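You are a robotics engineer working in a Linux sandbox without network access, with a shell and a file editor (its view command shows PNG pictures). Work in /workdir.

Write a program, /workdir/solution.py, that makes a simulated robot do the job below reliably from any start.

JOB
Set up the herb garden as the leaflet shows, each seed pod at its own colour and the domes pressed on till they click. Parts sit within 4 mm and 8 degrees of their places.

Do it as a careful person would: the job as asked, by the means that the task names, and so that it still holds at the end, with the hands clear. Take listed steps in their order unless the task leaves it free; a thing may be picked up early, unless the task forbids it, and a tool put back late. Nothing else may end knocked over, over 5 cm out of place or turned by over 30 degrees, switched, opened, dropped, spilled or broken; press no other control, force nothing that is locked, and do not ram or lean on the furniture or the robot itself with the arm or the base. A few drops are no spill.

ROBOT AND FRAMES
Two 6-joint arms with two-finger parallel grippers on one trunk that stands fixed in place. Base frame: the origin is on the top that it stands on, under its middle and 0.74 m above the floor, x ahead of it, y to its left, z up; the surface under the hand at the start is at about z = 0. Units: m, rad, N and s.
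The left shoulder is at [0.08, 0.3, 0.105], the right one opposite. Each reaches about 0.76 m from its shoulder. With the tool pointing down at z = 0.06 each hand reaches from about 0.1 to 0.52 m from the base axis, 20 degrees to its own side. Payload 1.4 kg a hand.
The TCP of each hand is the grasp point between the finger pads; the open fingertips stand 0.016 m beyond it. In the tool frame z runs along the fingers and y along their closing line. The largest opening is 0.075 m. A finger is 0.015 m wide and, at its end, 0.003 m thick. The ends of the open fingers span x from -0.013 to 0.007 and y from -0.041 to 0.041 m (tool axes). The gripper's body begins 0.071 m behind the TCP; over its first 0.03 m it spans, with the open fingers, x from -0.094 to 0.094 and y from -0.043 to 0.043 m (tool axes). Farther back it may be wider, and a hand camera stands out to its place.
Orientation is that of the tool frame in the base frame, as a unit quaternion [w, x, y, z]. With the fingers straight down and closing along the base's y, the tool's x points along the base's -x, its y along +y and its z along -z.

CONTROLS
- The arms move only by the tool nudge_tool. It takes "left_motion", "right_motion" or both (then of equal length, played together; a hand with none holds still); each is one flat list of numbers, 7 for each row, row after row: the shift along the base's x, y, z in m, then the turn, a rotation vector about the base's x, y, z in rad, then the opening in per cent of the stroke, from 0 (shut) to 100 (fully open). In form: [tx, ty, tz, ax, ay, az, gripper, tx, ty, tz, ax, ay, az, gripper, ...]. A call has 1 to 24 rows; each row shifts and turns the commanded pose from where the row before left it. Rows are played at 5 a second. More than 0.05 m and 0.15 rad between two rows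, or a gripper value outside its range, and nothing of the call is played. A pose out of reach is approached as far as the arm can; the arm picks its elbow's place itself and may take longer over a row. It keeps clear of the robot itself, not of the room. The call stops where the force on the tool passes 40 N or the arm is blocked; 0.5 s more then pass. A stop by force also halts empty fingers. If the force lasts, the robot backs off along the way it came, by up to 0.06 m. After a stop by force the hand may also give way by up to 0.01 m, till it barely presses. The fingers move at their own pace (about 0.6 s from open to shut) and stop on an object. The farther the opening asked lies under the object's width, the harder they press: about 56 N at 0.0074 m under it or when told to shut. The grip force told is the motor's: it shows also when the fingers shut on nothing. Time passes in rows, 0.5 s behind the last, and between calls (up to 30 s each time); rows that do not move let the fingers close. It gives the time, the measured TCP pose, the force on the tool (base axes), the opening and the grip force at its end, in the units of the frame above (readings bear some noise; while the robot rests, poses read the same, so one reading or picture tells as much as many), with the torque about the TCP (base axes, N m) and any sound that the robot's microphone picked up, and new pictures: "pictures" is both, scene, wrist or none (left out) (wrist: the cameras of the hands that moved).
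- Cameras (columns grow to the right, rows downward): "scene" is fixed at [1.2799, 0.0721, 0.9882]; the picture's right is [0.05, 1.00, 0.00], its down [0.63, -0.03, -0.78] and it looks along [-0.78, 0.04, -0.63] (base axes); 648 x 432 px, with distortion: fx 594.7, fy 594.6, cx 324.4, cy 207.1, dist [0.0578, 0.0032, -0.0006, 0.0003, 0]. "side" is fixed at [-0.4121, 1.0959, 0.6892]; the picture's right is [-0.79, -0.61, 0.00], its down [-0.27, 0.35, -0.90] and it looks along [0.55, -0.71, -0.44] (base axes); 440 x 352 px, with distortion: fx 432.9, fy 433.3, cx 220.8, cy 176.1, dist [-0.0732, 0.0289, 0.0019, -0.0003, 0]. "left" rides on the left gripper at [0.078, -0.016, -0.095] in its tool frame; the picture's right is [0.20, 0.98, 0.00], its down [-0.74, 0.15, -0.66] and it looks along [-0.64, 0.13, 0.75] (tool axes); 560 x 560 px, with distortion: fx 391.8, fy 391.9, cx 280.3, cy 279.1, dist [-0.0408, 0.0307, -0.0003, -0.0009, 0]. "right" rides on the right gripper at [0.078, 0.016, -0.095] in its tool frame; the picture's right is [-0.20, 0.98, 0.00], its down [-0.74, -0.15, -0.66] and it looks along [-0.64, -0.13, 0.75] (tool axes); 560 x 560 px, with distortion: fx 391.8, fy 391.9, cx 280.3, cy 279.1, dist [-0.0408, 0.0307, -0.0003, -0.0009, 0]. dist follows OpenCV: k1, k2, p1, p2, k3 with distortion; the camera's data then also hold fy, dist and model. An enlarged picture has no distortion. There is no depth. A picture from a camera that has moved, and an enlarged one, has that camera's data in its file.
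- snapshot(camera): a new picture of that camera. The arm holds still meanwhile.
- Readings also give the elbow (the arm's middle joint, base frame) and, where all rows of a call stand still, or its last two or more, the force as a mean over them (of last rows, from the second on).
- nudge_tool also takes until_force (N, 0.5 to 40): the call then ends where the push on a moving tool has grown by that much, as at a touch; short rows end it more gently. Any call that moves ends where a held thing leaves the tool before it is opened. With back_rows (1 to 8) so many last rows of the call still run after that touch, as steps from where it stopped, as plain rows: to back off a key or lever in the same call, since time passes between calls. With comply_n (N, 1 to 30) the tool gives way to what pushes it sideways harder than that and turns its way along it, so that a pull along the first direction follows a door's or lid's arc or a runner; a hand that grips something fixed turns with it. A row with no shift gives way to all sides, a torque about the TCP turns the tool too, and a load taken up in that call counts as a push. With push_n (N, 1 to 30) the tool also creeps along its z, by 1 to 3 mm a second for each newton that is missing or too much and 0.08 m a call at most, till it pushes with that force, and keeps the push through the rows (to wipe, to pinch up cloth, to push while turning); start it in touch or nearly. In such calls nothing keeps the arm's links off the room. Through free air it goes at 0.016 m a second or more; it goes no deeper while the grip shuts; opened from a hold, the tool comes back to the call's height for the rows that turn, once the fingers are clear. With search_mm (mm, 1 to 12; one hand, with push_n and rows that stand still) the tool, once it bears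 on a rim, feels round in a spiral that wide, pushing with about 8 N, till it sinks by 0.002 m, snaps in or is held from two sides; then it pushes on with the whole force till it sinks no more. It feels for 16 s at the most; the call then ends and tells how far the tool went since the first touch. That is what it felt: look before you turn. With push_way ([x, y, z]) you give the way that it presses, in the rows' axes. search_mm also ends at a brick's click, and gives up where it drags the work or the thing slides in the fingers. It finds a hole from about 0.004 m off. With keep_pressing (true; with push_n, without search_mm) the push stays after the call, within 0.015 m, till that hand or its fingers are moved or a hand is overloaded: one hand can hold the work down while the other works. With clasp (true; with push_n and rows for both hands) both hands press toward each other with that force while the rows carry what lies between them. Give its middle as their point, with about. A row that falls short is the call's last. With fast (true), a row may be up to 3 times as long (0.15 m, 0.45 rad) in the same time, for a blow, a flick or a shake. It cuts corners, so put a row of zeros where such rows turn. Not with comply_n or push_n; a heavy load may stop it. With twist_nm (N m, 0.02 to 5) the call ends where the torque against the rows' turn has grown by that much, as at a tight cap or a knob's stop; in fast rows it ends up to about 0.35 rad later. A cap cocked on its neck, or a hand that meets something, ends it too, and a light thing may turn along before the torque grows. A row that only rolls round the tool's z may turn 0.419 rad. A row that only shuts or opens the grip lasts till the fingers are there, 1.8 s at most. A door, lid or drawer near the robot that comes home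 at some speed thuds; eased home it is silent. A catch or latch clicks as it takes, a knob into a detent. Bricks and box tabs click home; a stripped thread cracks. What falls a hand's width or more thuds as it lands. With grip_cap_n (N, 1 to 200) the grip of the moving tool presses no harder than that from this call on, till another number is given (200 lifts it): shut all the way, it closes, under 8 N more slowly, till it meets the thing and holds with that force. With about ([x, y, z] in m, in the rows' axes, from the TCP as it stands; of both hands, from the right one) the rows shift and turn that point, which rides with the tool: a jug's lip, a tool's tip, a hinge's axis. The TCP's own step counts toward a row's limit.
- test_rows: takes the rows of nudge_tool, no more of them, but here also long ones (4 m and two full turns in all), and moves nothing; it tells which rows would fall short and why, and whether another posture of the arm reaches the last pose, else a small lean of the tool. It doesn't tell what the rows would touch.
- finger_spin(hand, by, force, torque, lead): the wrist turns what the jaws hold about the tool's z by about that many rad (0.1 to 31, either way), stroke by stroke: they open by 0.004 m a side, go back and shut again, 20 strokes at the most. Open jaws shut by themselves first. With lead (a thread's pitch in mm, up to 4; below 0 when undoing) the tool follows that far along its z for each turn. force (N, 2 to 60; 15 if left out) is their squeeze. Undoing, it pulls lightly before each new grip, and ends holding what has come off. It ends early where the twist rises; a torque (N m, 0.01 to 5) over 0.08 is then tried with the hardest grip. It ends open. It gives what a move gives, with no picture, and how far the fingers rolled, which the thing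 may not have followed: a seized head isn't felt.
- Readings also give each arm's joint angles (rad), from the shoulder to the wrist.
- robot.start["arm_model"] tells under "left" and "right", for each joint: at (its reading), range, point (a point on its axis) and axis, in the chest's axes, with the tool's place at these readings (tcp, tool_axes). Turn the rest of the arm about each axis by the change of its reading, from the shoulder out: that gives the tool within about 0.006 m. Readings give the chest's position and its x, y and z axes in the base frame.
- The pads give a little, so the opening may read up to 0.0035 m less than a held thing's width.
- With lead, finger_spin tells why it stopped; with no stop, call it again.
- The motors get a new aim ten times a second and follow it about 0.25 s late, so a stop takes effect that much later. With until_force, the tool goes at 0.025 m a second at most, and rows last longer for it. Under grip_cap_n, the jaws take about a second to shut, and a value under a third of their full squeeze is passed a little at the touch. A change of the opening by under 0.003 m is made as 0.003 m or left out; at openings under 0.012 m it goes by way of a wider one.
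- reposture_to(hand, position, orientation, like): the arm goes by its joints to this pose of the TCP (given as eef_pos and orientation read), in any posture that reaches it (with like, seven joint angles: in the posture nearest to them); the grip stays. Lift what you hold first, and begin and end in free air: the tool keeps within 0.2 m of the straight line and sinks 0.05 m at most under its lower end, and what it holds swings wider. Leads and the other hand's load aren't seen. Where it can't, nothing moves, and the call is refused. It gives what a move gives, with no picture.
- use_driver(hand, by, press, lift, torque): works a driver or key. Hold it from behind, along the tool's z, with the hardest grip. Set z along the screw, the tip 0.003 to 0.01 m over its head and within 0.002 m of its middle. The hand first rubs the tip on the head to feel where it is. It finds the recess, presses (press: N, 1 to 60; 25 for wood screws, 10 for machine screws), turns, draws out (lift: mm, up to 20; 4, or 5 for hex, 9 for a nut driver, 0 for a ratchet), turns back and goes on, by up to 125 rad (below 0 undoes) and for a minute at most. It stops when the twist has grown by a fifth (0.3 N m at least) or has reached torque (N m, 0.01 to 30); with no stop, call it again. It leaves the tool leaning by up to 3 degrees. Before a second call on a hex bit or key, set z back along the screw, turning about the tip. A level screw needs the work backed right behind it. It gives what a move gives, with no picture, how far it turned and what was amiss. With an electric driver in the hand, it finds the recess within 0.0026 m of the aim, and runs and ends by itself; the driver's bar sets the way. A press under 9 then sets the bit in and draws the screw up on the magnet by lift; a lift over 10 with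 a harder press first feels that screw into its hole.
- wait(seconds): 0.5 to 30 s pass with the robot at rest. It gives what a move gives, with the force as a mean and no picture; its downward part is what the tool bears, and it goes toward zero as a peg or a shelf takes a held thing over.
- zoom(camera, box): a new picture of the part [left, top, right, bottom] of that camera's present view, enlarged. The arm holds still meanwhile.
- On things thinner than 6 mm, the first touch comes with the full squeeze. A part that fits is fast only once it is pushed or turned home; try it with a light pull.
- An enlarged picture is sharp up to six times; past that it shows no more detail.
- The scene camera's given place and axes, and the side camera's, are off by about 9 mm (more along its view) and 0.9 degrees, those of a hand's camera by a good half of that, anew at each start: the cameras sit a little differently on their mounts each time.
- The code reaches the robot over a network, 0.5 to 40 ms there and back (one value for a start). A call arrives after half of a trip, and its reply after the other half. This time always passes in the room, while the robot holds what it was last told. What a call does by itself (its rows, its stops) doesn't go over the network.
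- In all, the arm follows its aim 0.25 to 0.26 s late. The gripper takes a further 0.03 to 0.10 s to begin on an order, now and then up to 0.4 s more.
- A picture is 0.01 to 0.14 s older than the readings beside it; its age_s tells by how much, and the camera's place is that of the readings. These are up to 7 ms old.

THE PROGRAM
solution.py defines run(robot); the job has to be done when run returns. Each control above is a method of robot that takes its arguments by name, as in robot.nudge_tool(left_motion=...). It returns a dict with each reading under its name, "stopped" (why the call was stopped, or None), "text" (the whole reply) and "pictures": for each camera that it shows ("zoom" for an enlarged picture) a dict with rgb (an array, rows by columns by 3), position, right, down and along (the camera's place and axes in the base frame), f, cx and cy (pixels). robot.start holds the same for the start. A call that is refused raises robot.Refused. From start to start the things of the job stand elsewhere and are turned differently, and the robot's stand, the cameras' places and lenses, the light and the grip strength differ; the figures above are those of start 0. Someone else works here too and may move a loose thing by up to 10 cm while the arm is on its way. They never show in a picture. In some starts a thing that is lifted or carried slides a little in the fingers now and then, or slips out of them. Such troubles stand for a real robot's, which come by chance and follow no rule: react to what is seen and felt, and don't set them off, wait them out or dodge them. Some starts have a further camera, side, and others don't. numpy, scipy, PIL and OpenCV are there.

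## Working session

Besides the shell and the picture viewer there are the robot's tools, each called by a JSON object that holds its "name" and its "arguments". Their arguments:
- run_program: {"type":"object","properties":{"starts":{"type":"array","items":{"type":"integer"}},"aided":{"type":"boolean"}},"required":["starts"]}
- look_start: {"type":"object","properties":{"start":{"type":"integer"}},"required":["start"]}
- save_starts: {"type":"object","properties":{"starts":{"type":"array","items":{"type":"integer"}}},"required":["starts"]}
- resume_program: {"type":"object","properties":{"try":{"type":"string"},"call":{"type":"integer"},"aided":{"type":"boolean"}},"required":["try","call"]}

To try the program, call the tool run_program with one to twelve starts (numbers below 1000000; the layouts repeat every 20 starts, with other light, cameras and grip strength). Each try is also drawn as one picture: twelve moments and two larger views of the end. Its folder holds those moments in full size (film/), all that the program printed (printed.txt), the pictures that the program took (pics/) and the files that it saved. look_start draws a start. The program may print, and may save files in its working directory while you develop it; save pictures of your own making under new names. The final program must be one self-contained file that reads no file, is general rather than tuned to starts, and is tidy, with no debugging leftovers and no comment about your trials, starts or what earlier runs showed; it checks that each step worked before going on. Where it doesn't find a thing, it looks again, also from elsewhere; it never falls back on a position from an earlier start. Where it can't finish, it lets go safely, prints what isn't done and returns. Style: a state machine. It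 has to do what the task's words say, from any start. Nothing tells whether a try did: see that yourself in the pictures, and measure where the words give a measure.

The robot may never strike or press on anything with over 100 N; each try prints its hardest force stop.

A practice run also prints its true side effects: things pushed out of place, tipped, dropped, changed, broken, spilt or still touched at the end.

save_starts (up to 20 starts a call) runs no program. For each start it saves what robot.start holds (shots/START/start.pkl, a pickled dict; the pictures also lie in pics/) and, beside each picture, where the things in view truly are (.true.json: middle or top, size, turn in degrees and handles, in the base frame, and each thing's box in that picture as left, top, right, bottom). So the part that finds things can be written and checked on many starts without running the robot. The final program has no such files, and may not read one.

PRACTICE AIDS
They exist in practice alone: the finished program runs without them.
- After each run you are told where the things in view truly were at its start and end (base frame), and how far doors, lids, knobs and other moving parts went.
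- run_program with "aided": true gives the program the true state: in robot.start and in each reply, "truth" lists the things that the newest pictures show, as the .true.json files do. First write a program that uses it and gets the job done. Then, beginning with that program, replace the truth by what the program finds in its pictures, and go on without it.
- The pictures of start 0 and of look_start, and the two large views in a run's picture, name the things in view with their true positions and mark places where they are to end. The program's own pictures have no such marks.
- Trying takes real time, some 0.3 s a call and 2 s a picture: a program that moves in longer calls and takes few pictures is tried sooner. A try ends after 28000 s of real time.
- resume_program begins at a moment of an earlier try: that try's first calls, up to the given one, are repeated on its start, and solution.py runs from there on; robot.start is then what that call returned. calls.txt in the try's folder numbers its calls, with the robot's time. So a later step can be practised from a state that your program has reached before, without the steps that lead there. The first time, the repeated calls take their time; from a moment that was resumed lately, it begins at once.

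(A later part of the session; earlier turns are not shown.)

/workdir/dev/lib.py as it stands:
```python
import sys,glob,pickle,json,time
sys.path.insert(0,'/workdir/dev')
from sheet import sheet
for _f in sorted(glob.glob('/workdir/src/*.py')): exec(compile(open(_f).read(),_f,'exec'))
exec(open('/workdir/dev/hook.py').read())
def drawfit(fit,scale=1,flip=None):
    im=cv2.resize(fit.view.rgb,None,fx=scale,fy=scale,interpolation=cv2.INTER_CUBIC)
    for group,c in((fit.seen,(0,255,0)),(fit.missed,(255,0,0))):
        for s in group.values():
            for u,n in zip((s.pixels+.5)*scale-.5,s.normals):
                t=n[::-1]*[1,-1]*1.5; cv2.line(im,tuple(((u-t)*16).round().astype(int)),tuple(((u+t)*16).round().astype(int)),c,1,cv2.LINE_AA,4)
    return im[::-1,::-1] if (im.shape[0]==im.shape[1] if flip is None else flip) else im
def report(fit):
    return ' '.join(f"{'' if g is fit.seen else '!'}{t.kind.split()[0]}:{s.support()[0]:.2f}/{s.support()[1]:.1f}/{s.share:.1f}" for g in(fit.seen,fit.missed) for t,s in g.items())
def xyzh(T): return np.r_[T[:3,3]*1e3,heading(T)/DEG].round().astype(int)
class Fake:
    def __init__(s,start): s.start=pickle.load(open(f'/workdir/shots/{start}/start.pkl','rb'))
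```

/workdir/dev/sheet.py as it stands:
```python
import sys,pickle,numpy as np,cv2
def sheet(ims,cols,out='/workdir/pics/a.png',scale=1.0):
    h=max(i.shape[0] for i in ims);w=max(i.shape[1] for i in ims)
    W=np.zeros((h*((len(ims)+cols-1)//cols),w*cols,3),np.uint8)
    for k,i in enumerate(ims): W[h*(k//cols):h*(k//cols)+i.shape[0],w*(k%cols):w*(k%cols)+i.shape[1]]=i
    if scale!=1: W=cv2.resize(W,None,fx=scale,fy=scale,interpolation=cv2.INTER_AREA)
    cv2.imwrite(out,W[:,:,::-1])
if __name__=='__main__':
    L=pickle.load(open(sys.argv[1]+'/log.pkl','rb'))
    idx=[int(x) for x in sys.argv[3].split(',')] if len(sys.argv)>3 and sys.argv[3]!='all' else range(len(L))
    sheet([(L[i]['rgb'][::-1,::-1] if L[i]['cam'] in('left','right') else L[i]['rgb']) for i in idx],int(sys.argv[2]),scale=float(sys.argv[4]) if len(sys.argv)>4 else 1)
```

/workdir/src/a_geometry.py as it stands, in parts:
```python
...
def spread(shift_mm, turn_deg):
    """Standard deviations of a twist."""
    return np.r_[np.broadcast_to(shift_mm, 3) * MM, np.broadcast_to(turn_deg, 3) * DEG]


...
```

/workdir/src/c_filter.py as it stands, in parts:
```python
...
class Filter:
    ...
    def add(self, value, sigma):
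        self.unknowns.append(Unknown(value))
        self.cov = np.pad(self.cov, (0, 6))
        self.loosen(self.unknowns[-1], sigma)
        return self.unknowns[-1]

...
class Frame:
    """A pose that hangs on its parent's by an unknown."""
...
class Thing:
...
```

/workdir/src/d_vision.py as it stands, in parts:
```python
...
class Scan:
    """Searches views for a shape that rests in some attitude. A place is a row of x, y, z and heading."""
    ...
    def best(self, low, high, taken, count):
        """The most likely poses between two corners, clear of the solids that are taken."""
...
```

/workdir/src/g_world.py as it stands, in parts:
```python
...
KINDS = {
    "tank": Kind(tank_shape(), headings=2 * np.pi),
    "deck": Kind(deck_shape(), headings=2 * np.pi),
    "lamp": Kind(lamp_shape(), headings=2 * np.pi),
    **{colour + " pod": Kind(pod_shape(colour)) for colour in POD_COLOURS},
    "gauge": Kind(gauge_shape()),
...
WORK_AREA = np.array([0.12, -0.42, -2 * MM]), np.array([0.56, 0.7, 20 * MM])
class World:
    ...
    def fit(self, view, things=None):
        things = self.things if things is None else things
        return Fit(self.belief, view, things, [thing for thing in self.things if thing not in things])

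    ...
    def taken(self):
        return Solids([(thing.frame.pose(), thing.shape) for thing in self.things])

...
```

```bash
cd /workdir && cat > dev/t.py <<'E'
from lib import *
ims=[]
for s in(4,10):
    w,views=pickle.load(open(f'runs/009_start{s}/s1.pkl','rb')); v=views[0]
    for k in('tank','lamp'):
        sc=Scan(KINDS[k].shape,views,np.eye(4),2*np.pi); lo,hi=np.array(WORK_AREA); lo[2]=hi[2]=0 if k=='tank' else .01
        B=sc.best(lo,hi,w.taken(),9); print(s,k,[(round(a,2),xyzh(b).tolist()) for a,b in B[:4]])
        th=Thing(k,KINDS[k].shape,Frame(w.belief,None,w.belief.add(B[0][1],spread((15,15,.5),(.5,.5,4))))); f=w.fit(v,[th]); print(report(f)); ims.append(drawfit(f))
sheet(ims,2)
w,views=pickle.load(open(f'runs/009_start10/s2.pkl','rb'))
sheet([v.rgb[::-1,::-1] for v in views[1:]],4,'/workdir/pics/b.png',.6)
E
python3 dev/t.py
```

```text
4 tank [(np.float64(0.19), [559, 107, 0, 179]), (np.float64(0.18), [543, 201, 0, -12]), (np.float64(0.18), [554, 251, 0, 1]), (np.float64(0.18), [564, 214, 0, -19])]
tank:0.31/0.7/0.7
4 lamp [(np.float64(0.51), [317, 489, 10, -93]), (np.float64(0.2), [525, 67, 10, 167]), (np.float64(0.2), [464, 144, 10, 165]), (np.float64(0.2), [524, 70, 10, 165])]
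lamp:0.68/1.0/0.8
10 tank [(np.float64(0.2), [476, 147, 0, -178]), (np.float64(0.19), [429, 205, 0, 0]), (np.float64(0.18), [427, 204, 0, -1]), (np.float64(0.18), [429, 147, 0, 0])]
!tank:0.27/0.5/0.8
10 lamp [(np.float64(0.22), [552, 247, 10, -2]), (np.float64(0.21), [552, 247, 10, -2]), (np.float64(0.19), [546, 3, 10, -1]), (np.float64(0.18), [446, 149, 10, 178])]
lamp:0.40/0.8/0.7
```

View /workdir/pics/a.png

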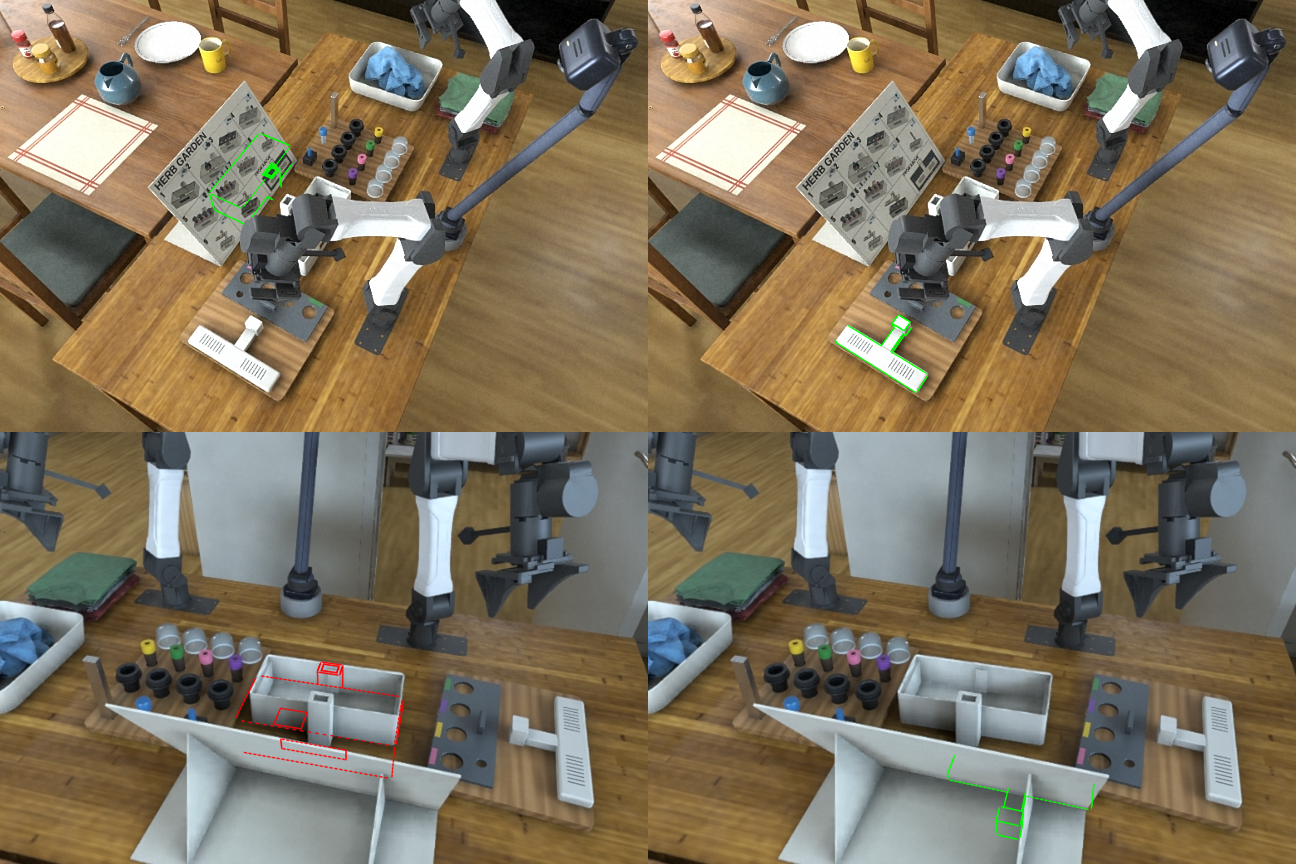

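View /workdir/pics/b.png

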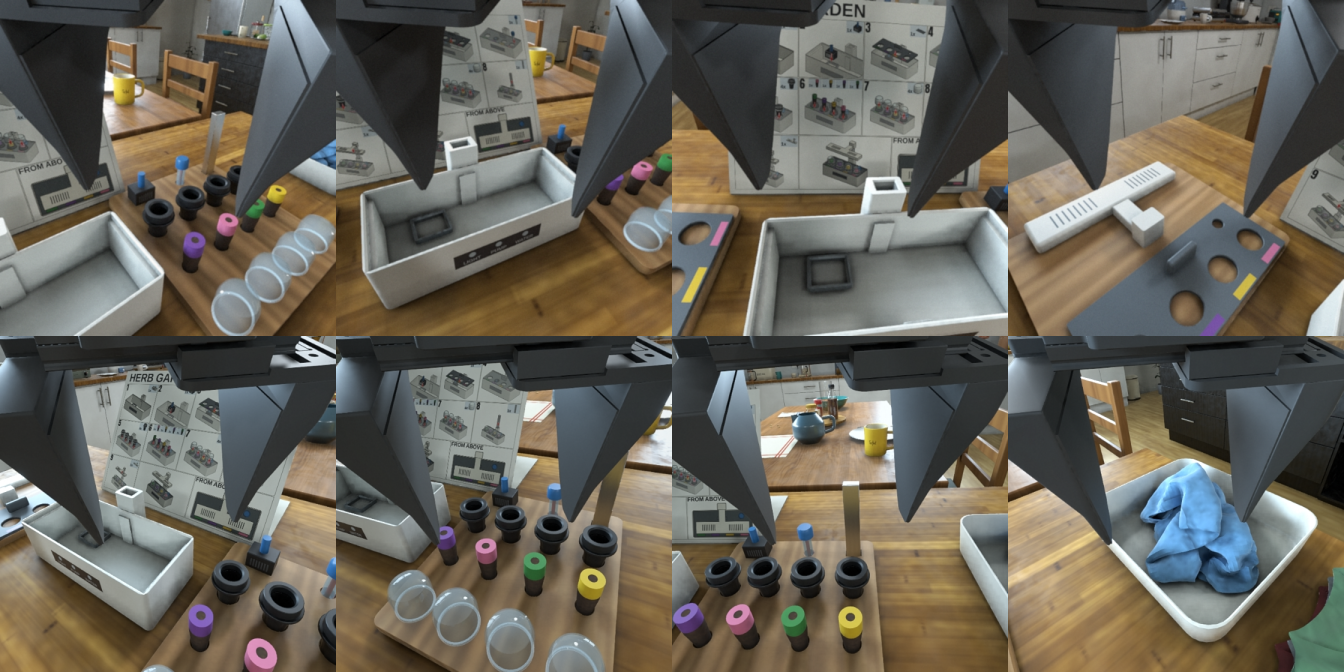

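```bash
cd /workdir && ls -la . src dev && wc -l src/*.py && cat src/a_geometry.py src/b_shapes.py
```

```text
.:
total 104
drwxr-xr-x  8 agent agent  4096 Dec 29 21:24 .
drwxr-xr-x 22 root  root   4096 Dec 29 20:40 ..
drwxr-xr-x  2 agent agent  4096 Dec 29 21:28 dev
drwxr-xr-x  2 agent agent  4096 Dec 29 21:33 pics
drwxr-xr-x 13 agent agent  4096 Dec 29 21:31 runs
drwxr-xr-x 22 agent agent  4096 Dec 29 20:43 shots
-rw-r--r--  1 agent agent 66261 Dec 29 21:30 solution.py
drwxr-xr-x  2 agent agent  4096 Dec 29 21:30 src
drwxr-xr-x  3 agent agent  4096 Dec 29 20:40 start0
-rw-r--r--  1 agent agent   668 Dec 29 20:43 t1.py

dev:
total 151688
drwxr-xr-x 2 agent agent      4096 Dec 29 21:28 .
drwxr-xr-x 8 agent agent      4096 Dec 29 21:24 ..
-rw-r--r-- 1 agent agent     62611 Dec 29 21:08 Ws.pkl
-rw-r--r-- 1 agent agent       852 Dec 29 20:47 e1.py
-rw-r--r-- 1 agent agent      1303 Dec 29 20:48 e2.py
-rw-r--r-- 1 agent agent      2500 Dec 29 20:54 e3.py
-rw-r--r-- 1 agent agent      1350 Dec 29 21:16 e4.py
-rw-r--r-- 1 agent agent       561 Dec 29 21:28 e5.py
-rw-r--r-- 1 agent agent      1382 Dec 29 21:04 err.py
-rw-r--r-- 1 agent agent      3679 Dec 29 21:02 fing.pkl
-rw-r--r-- 1 agent agent      5197 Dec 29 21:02 fing.py
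-rw-r--r-- 1 agent agent      2276 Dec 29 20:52 fit0.py
-rw-r--r-- 1 agent agent      3957 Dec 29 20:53 fit1.py
-rw-r--r-- 1 agent agent      2824 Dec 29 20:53 fit2.py
-rw-r--r-- 1 agent agent       895 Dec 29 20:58 fit3.py
-rw-r--r-- 1 agent agent      1549 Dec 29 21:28 hook.py
-rw-r--r-- 1 agent agent      1409 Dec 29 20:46 k0.py
-rw-r--r-- 1 agent agent       786 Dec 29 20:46 k1.py
-rw-r--r-- 1 agent agent      1789 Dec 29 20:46 kin.py
-rw-r--r-- 1 agent agent      1118 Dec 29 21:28 lib.py
-rw-r--r-- 1 agent agent      4121 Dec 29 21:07 mod0.py
-rw-r--r-- 1 agent agent      3542 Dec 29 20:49 mot0.py
-rw-r--r-- 1 agent agent       915 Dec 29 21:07 ortho.py
-rw-r--r-- 1 agent agent      2534 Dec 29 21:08 par.json
-rw-r--r-- 1 agent agent       801 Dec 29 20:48 sheet.py
-rw-r--r-- 1 agent agent       376 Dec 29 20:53 show.py
-rw-r--r-- 1 agent agent       674 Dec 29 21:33 t.py
-rw-r--r-- 1 agent agent 155137208 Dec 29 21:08 views.pkl
-rw-r--r-- 1 agent agent      5982 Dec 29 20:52 vis0.py

src:
total 92
drwxr-xr-x 2 agent agent  4096 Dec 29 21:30 .
drwxr-xr-x 8 agent agent  4096 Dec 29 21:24 ..
-rw-r--r-- 1 agent agent  5033 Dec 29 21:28 a_geometry.py
-rw-r--r-- 1 agent agent 12631 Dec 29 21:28 b_shapes.py
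-rw-r--r-- 1 agent agent  5432 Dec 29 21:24 c_filter.py
-rw-r--r-- 1 agent agent 20525 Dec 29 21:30 d_vision.py
-rw-r--r-- 1 agent agent 11287 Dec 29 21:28 e_arm.py
-rw-r--r-- 1 agent agent  4193 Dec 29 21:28 f_plan.py
-rw-r--r-- 1 agent agent  5050 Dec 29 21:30 g_world.py
  155 src/a_geometry.py
  262 src/b_shapes.py
  145 src/c_filter.py
  366 src/d_vision.py
  207 src/e_arm.py
   76 src/f_plan.py
  118 src/g_world.py
 1329 total
"""Sets up the herb garden as its leaflet shows.

The parts are found and followed by fitting their outlines to the pictures. A Kalman filter keeps
their poses together with the errors of the arms and cameras. A state machine (Job) takes the parts
in the leaflet's order, checks every step in the pictures, and repeats or looks again where needed.
"""
import copy
import itertools
from dataclasses import dataclass

import cv2
import numpy as np
from scipy.spatial import ConvexHull
from scipy.spatial.transform import Rotation

MM = 0.001
DEG = np.pi / 180
X, Y, Z = np.eye(3)


# ----------------------------------------------------------------------------------------------
# Poses: 4x4 matrices. Twists: a shift and a rotation vector.

def unit(v):
    v = np.asarray(v, float)
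    return v / np.maximum(np.linalg.norm(v, axis=-1, keepdims=True), 1e-12)


def skew(v):
    return np.array([[0, -v[2], v[1]], [v[2], 0, -v[0]], [-v[1], v[0], 0]])


def rot(axis, angle):
    k = skew(axis)
    return np.eye(3) + np.sin(angle) * k + (1 - np.cos(angle)) * k @ k


def rotvec(rotation):
    return Rotation.from_matrix(rotation).as_rotvec()


def pose(position=(0, 0, 0), rotation=np.eye(3)):
    result = np.eye(4)
    result[:3, :3], result[:3, 3] = rotation, position
    return result


def inverse(t):
    return pose(-t[:3, :3].T @ t[:3, 3], t[:3, :3].T)


def apply(t, points):
    return np.asarray(points) @ t[:3, :3].T + t[:3, 3]


def raised(t, height):
    return pose(height * Z) @ t


def heading(t):
    return np.arctan2(t[1, 0] - t[0, 1], t[0, 0] + t[1, 1])


def lean(t):
    return np.arccos(np.clip(t[2, 2], -1, 1))


def screw(turn):
    angle, k = max(np.linalg.norm(turn), 1e-4), skew(turn)
    return np.eye(3) + (1 - np.cos(angle)) / angle ** 2 * k + (angle - np.sin(angle)) / angle ** 3 * k @ k


def exp(twist):
    return pose(screw(twist[3:]) @ twist[:3], Rotation.from_rotvec(twist[3:]).as_matrix())


def log(t):
    turn = rotvec(t[:3, :3])
    return np.r_[np.linalg.solve(screw(turn), t[:3, 3]), turn]


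def adjoint(t):
    result = np.zeros((6, 6))
    result[:3, :3] = result[3:, 3:] = t[:3, :3]
    result[:3, 3:] = skew(t[:3, 3]) @ t[:3, :3]
    return result


def spread(shift_mm, turn_deg):
    """Standard deviations of a twist."""
    return np.r_[np.broadcast_to(shift_mm, 3) * MM, np.broadcast_to(turn_deg, 3) * DEG]


# ----------------------------------------------------------------------------------------------
# Kinematics of an arm, in the frame of its own foot. side is +1 for the left arm, -1 for the right.

SIDES = {"left": 1, "right": -1}
SHOULDER = np.array([0.02, 0, 0.105])
UPPER_ARM, FOREARM, WRIST = 0.264, np.array([0.245, 0, 0.06]), 0.074
TOOL = np.array([0.044, 0, 0.1663])
DOWN = np.diag([-1.0, 1, -1])
JOINTS_LOW = np.array([-2.583, -1.536, 0.49, -1.536, 0.035, -2.059])
JOINTS_HIGH = np.array([3.019, 2.059, 3.054, 1.536, 3.107, 2.059])


def foot(side):
    return pose((0.06, 0.3 * side, 0))


def forward(side, q):
    """The tool's pose, a point on each joint's axis, and the axes."""
    swing = rot(Z, -side * q[0])
    shoulder = swing @ SHOULDER
    elbow = shoulder + swing @ rot(Y, q[1]) @ Z * UPPER_ARM
    wrist = elbow + swing @ rot(Y, q[1] + q[2] - np.pi / 2) @ FOREARM
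    pitch = swing @ rot(Y, q[1] + q[2] + q[3] - np.pi)
    knuckle = wrist - pitch @ Z * WRIST
    tool = pitch @ rot(X, side * (q[4] - np.pi / 2)) @ rot(Z, side * q[5]) @ DOWN
    points = np.array([np.zeros(3), shoulder, elbow, wrist, knuckle, knuckle])
    axes = np.array([-side * Z, swing @ Y, swing @ Y, swing @ Y, side * pitch @ X, -side * tool @ Z])
    return pose(knuckle + tool @ TOOL, tool), points, axes


def joint_twists(side, q):
    _, points, axes = forward(side, q)
    return np.hstack([np.cross(points, axes), axes]).T


def backward(side, tool):
    """The joint angles for a pose of the tool, or None if it is too far."""
    knuckle = tool[:3, 3] - tool[:3, :3] @ TOOL
    swing = np.arctan2(knuckle[1], knuckle[0])
    m = rot(Z, -swing) @ tool[:3, :3] @ DOWN
    pitch = np.arctan2(m[0, 2], m[2, 2])
    out = np.hypot(*knuckle[:2]) - SHOULDER[0] + WRIST * np.sin(pitch)
    up = knuckle[2] - SHOULDER[2] + WRIST * np.cos(pitch)
    a, b, d = UPPER_ARM, np.linalg.norm(FOREARM), np.hypot(out, up)
    if not 0.05 < d < a + b:
        return None
    shoulder = np.arctan2(out, up) - np.arccos((a * a + d * d - b * b) / (2 * a * d))
    elbow = np.pi - np.arccos((a * a + b * b - d * d) / (2 * a * b)) + np.arctan2(FOREARM[2], FOREARM[0])
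    return np.array([-side * swing, shoulder, elbow, pitch + np.pi - shoulder - elbow,
                     np.pi / 2 - side * np.arcsin(m[1, 2]), side * np.arctan2(m[1, 0], m[1, 1])])


def margin(q):
    """How far the joints stay from their limits."""
    return -1.0 if q is None else min((q - JOINTS_LOW).min(), (JOINTS_HIGH - q).min())


def pointing(azimuth, tilt):
    """The tool's rotation with the fingers tilted from straight down toward an azimuth."""
    return rot(Z, azimuth) @ rot(Y, -tilt) @ DOWN


# ----------------------------------------------------------------------------------------------
# Shapes, in millimetres: x runs from front to back, y along the garden, z up from the underside.

POD_COLOURS = ("green", "purple", "yellow", "pink")
POT_HOLES = [(-16, y) for y in (96, 32, -32, -96)]
GAUGE_HOLE, CRADLE, SOCKET = (31, -85), (26, 64.5), (71.6, 0)
LABEL_X = -46.6


class Shape:
    """The edges that pictures show of a thing, spots of known colour, and convex solids."""

    def __init__(self, clear=False):
        self.clear = clear
        self.edges = np.zeros((0, 15))    # centre, tangent, both faces' normals, rounding, two weights
        self.flanks = np.zeros((0, 8))    # axis x, y, radius, z, normal r, z, side, weight
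        self.spots = np.zeros((0, 6))     # point, normal
        self.colours = []
        self.solids = []                  # each a list of planes

    def edge(self, points, tangents, a, b, rounding, weight, crease):
        """weight counts where the edge is an outline, crease times as much where both faces show."""
        count = len(points)
        tangents, a, b = (np.broadcast_to(v, (count, 3)) for v in (tangents, a, b))
        centres = points - rounding * (a + b) / (1 + a[0] @ b[0])
        extras = np.tile([rounding * MM, weight, weight * crease], (count, 1))
        self.edges = np.vstack([self.edges, np.hstack([centres * MM, tangents, a, b, extras])])

    def line(self, p, q, count, a=Z, b=None, rounding=0.0, weight=1.0, crease=1.0):
        p, q = np.array(p, float), np.array(q, float)
        points = p + (q - p) * (np.arange(count)[:, None] + 0.5) / count
        self.edge(points, unit(q - p), unit(a), unit(a if b is None else b), rounding, weight, crease)

    def frame(self, corners, counts, normal=Z, weight=1.0):
        for p, q, count in zip(corners, corners[1:] + corners[:1], counts * 2):
            self.line(p, q, count, normal, weight=weight)

    def rectangle(self, at, half, z, counts, weight=1.0):
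        signs = ((1, 1), (-1, 1), (-1, -1), (1, -1))
        self.frame([(at[0] + i * half[0], at[1] + j * half[1], z) for i, j in signs], counts, Z, weight)

    def ring(self, radius, z, count, at=(0, 0), a=(0, 1), b=None, weight=1.0, crease=1.0):
        """a and b are the faces' normals as (outward, upward)."""
        angles = np.arange(count) * 2 * np.pi / count
        out = np.column_stack([np.cos(angles), np.sin(angles), np.zeros(count)])
        a, b = (out * n[0] + Z * n[1] for n in (unit(a), unit(a if b is None else b)))
        self.edge(out * radius + [*at, z], np.cross(Z, out), a, b, 0.0, weight, crease)

    def spot(self, colour, points, normal=Z):
        points = np.array(points, float)
        self.spots = np.vstack([self.spots, np.hstack([points * MM, np.broadcast_to(normal, points.shape)])])
        self.colours += [colour] * len(points)

    def band(self, colour, radius, z, at=(0, 0), on_top=False):
        out = np.array([rot(Z, k * np.pi / 3) @ X for k in range(6)])
        self.spot(colour, out * radius + [*at, z], Z if on_top else out)

    def solid(self, points):
        planes = ConvexHull(np.array(points, float) * MM).equations
        self.solids.append(np.unique(planes.round(7), axis=0))

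    def block(self, low, high):
        self.solid(list(itertools.product(*zip(low, high))))

    def cone(self, r0, z0, r1, z1, at=(0, 0)):
        self.solid([rot(Z, k * np.pi / 6) @ X * r + [*at, z] for k in range(12) for r, z in ((r0, z0), (r1, z1))])

    def box(self, low, high, counts, rounding=0.0, corner=None, crease=0.5, foot=True):
        """The edges of a box; corner is the rounding of the upright ones."""
        ends, corner = np.array([low, high], float), rounding if corner is None else corner
        for i, u, v in itertools.product(range(3), (0, 1), (0, 1)):
            j, k = (i + 1) % 3, (i + 2) % 3
            p, inset = np.zeros(3), rounding if i == 2 else corner
            p[i], p[j], p[k] = ends[0, i] + inset, ends[u, j], ends[v, k]
            q = p.copy()
            q[i] = ends[1, i] - inset
            if counts[i] and (i == 2 or foot or p[2] > low[2]):
                self.line(p, q, counts[i], np.eye(3)[j] * (2 * u - 1), np.eye(3)[k] * (2 * v - 1),
                          corner if i == 2 else rounding, crease=crease)

    def lathe(self, profile, count, at=(0, 0)):
        """A round thing from rows of radius, height and the weight of the ring there."""
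        profile = np.array(profile, float)
        steps = np.diff(profile[:, :2], axis=0)
        normals = unit(steps[:, ::-1] * [1, -1])
        for (r, z, weight), a, b in zip(profile[1:-1], normals, normals[1:]):
            if weight:
                self.ring(r, z, count, at, a, b, weight)
        for start, step, normal in zip(profile, steps, normals):
            samples = round(np.linalg.norm(step) / 5) if normal[0] > 0.2 else 0
            for k, side in itertools.product(range(samples), (1, -1)):
                place = np.r_[at, start[:2] + step * (k + 0.5) / samples] * MM
                self.flanks = np.vstack([self.flanks, [*place, *normal, side, 1.0]])

    def outline(self, eye):
        """Points, tangents and weights of the edges as seen from an eye, or from each of many."""
        eye = eye[..., None, :]
        centre, tangent, a, b = (self.edges[:, k:k + 3] for k in (0, 3, 6, 9))
        sight, between = unit(eye - centre), unit(a + b)
        sees_a, sees_b = (sight * a).sum(-1) > 0.03, (sight * b).sum(-1) > 0.03
        grazing = unit(np.cross(tangent, sight))
        grazing *= np.sign((grazing * between).sum(-1, keepdims=True))
        points = centre + self.edges[:, 12:13] * np.where((sees_a & sees_b)[..., None], between, grazing)
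        weights = np.where(sees_a & sees_b, self.edges[:, 14], (sees_a | sees_b) * self.edges[:, 13])
        x, y, r, z, out, up, side, weight = self.flanks.T
        dx, dy = eye[..., 0] - x, eye[..., 1] - y
        cosine = (r - up * (eye[..., 2] - z) / out) / np.maximum(np.hypot(dx, dy), 1e-9)
        angle = np.arctan2(dy, dx) + side * np.arccos(np.clip(cosine, -1, 1))
        c, s, zero = np.cos(angle), np.sin(angle), 0 * angle
        return (np.concatenate([points, np.stack([x + r * c, y + r * s, z + zero], -1)], -2),
                np.concatenate([tangent + 0 * points, np.stack([-up * c, -up * s, out + zero], -1)], -2),
                np.concatenate([weights, weight * (np.abs(cosine) < 1)], -1))

    def thinned(self, count):
        """The same shape with about so many of its edge points."""
        every = max(1, round((len(self.edges) + len(self.flanks)) / count))
        result = copy.copy(self)
        result.edges, result.flanks = self.edges[::every], self.flanks[::1 if every < 3 else 3]
        return result

    def extent(self):
        """The middle of the shape and the radius that holds it."""
        points = self.outline(X)[0]
        middle = (points.min(0) + points.max(0)) / 2
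        return middle, np.linalg.norm(points - middle, axis=1).max()


def tank_shape():
    s = Shape()
    w, length, rim = 57.5, 133.2, 76
    s.box((-w, -length, 0), (w, length, rim), (14, 30, 8), corner=7, crease=0)
    for g in (1, -1):
        s.block((g * w, -length + 3, 0), (g * (w - 3), length - 3, rim))
        s.block((-w + 3, g * length, 0), (w - 3, g * (length - 3), rim))
        s.line((g * (w - 2.9), 8 - length, rim), (g * (w - 2.9), length - 8, rim), 20, Z, -g * X, crease=0)
        s.line((8 - w, g * (length - 2.9), rim), (w - 8, g * (length - 2.9), rim), 10, Z, -g * Y, crease=0)
        s.spot("white", [(g * w, y, z) for y in (-110, -75, 75, 110) for z in (20, 58)], g * X)
        s.spot("white", [(x, g * length, z) for x in (-35, 35) for z in (20, 58)], g * Y)
        s.spot("white", [(g * (w - 3), y, 60) for y in (-110, -60, 60, 110)], -g * X)
    low, high = (SOCKET[0] - 14.1, -20.2, 0), (SOCKET[0] + 14.1, 20.2, 105)
    s.box(low, high, (6, 8, 14), 1, 3, crease=0.2)
    s.block(low, high)
    s.rectangle(SOCKET, (8.7, 13.7), 105, (5, 7))
    s.spot("white", [(high[0], 0, z) for z in (30, 60, 90)], X)
    s.spot("white", [(low[0], y, 92) for y in (-10, 10)], -X)
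    s.frame([(-w, 54.8, 27.5), (-w, -54.8, 27.5), (-w, -54.8, 50.9), (-w, 54.8, 50.9)], (14, 4), -X)
    s.rectangle(CRADLE, (20.5, 25.5), 12, (6, 8), 0.4)
    return s


def deck_shape():
    s = Shape()
    s.box((-53, -128.5, 0), (53, 128.5, 5), (12, 26, 0), corner=2)
    s.block((-53, -128.5, 0), (53, 128.5, 5))
    for x, y in POT_HOLES:
        s.ring(17.7, 5, 20, (x, y))
        s.rectangle((LABEL_X, y), (4.8, 18.2), 5, (2, 6))
        s.spot("label", [(LABEL_X, y + d, 5) for d in (-10, 0, 10)])
        s.spot("slate", [(44, y, 5), (10, y + 16, 5)])
    s.ring(8.1, 5, 12, GAUGE_HOLE)
    s.box((18.1, -21.6, 5), (27.9, 21.6, 28), (1, 6, 4), 2, crease=0.3, foot=False)
    s.block((18.1, -21.6, 5), (27.9, 21.6, 28))
    return s


def lamp_shape():
    s = Shape()
    for low, high, counts, rounding, crease in (((-13.1, -18.2, 0), (13.1, 18.2, 34), (6, 8, 6), 1, 0.3),
                                                ((-67, -14.4, 0), (-13, 14.4, 16), (10, 0, 0), 2, 0.2),
                                                ((-112, -118, 0), (-66, 118, 16), (8, 32, 2), 3, 0)):
        s.box(low, high, counts, rounding, 3, crease)
        s.block(low, high)
    s.spot("white", [(x, y, 16) for x in (-106, -72) for y in (-108, -65, -20, 20, 65, 108)])
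    s.spot("white", [(-55, 0, 16), (-40, 0, 16), (-25, 0, 16), (0, 10, 34), (0, -10, 34)])
    return s


def pump_shape():
    s = Shape()
    s.box((-15, -20, 0), (15, 20, 27.5), (7, 9, 6), 1)
    s.block((-15, -20, 0), (15, 20, 27.5))
    s.lathe([(0, 27.5, 0), (5.9, 27.5, 1), (5.9, 54, 1), (0, 54, 0)], 12)
    s.cone(5.9, 27.5, 5.9, 54)
    s.band("blue", 5.9, 44)
    s.band("blue", 2.5, 54, on_top=True)
    s.spot("black", [(x, y, 27.5) for x in (-10, 10) for y in (-15, 15)])
    for g in (1, -1):
        s.spot("black", [(g * 15, y, 6) for y in (-14, 14)], g * X)
        s.spot("black", [(x, g * 20, 12) for x in (-9, 9)], g * Y)
    return s


def gauge_shape():
    s = Shape()
    s.lathe([(0, 0, 0), (7.8, 0, 1), (7.8, 50.2, 0), (12.4, 50.2, 1), (12.4, 65.9, 0), (10.2, 69, 1), (0, 69, 0)], 20)
    s.cone(7.8, 0, 7.8, 50.2)
    s.cone(12.4, 50.2, 12.4, 67)
    s.band("blue", 12.4, 58)
    s.band("blue", 7, 69, on_top=True)
    return s


def pot_shape():
    s = Shape()
    s.lathe([(0, 0, 0), (11.7, 0, 1), (17.2, 42.5, 0), (23.8, 42.5, 1), (23.8, 44, 0.5), (21, 44, 0.4),
             (21, 57.1, 0.6), (20.1, 58, 0), (15, 58, 0.5), (12.9, 56, 0.7), (12.9, 50, 0)], 28)
    s.cone(11.7, 0, 17.2, 42.5)
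    s.cone(23.8, 42.2, 23.8, 44)
    s.cone(21, 44, 21, 56)
    s.band("black", 18, 58, on_top=True)
    s.band("black", 21, 51)
    return s


def pod_shape(colour):
    s = Shape()
    s.lathe([(0, 0, 0), (8.5, 0, 1), (12.6, 45.5, 1), (12.6, 64, 1), (0, 64, 0)], 22)
    s.ring(4.5, 64, 10)
    s.cone(8.5, 0, 12.6, 45.5)
    s.cone(12.6, 45.5, 12.6, 64)
    s.band(colour, 12.6, 57)
    s.band(colour, 8.5, 64, on_top=True)
    return s


def dome_shape():
    s = Shape(clear=True)
    s.lathe([(0, 0, 0), (24, 0, 1), (24, 26.9, 0), (20.8, 37, 0), (12.3, 41, 0), (0, 42, 0)], 32)
    s.ring(20.9, 1.6, 32, a=(0, 1), b=(-1, 0))
    s.cone(24, 0, 24, 27)
    s.cone(24, 27, 17, 41)
    return s


def post_shape():
    s = Shape()
    s.box((-7, -12, 0), (7, 12, 145), (4, 6, 16), 1)
    s.block((-7, -12, 0), (7, 12, 145))
    return s


def gripper_shape(width):
    """The fingers as their own camera sees them, and the solids of the hand, in tool axes."""
    s = Shape()
    for g in (1, -1):
        def at(x, y, z):
            return np.array([x, g * (width / MM / 2 + y), z])
        tip, tip_out, knee = at(5.95, 0, 16.9), at(5.95, 3.25, 16.9), at(-7.4, 0, 14.3)
        far, near, bend, root = at(-72, 3.3, -60), at(7.2, 2.3, -40), at(6.85, 7.5, -11.4), at(7, 22.9, -48.9)
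        s.line(knee, far, 24, -g * Y, (-0.8, 0, 0.6))
        s.line(tip, near, 16, -g * Y, (1, 0, 0.1), crease=0.3)
        s.line(tip_out, bend, 10, (1, 0, 0.1))
        s.line(bend, root, 20, (1, 0, 0.1))
        s.line(tip, tip_out, 3, (1, 0, 0.1), weight=2)
        s.line(tip + (knee - tip) * 0.4, knee, 5, -g * Y, (-0.6, 0, 0.8))
        s.solid([tip, tip_out, knee, knee + g * 3 * Y, bend, at(7, 0, -11), at(-30, 1, -11), at(-30, 7.5, -11)])
        s.solid([bend, at(7, 0, -11), at(-30, 1, -11), at(-30, 7.5, -11), far, root, at(7, 2, -60), at(-72, 30, -60)])
    s.block((-90, -width / MM / 2 - 40, -90), (14, width / MM / 2 + 40, -50))
    s.block((-85, -40, -260), (-5, 40, -90))
    return s
```

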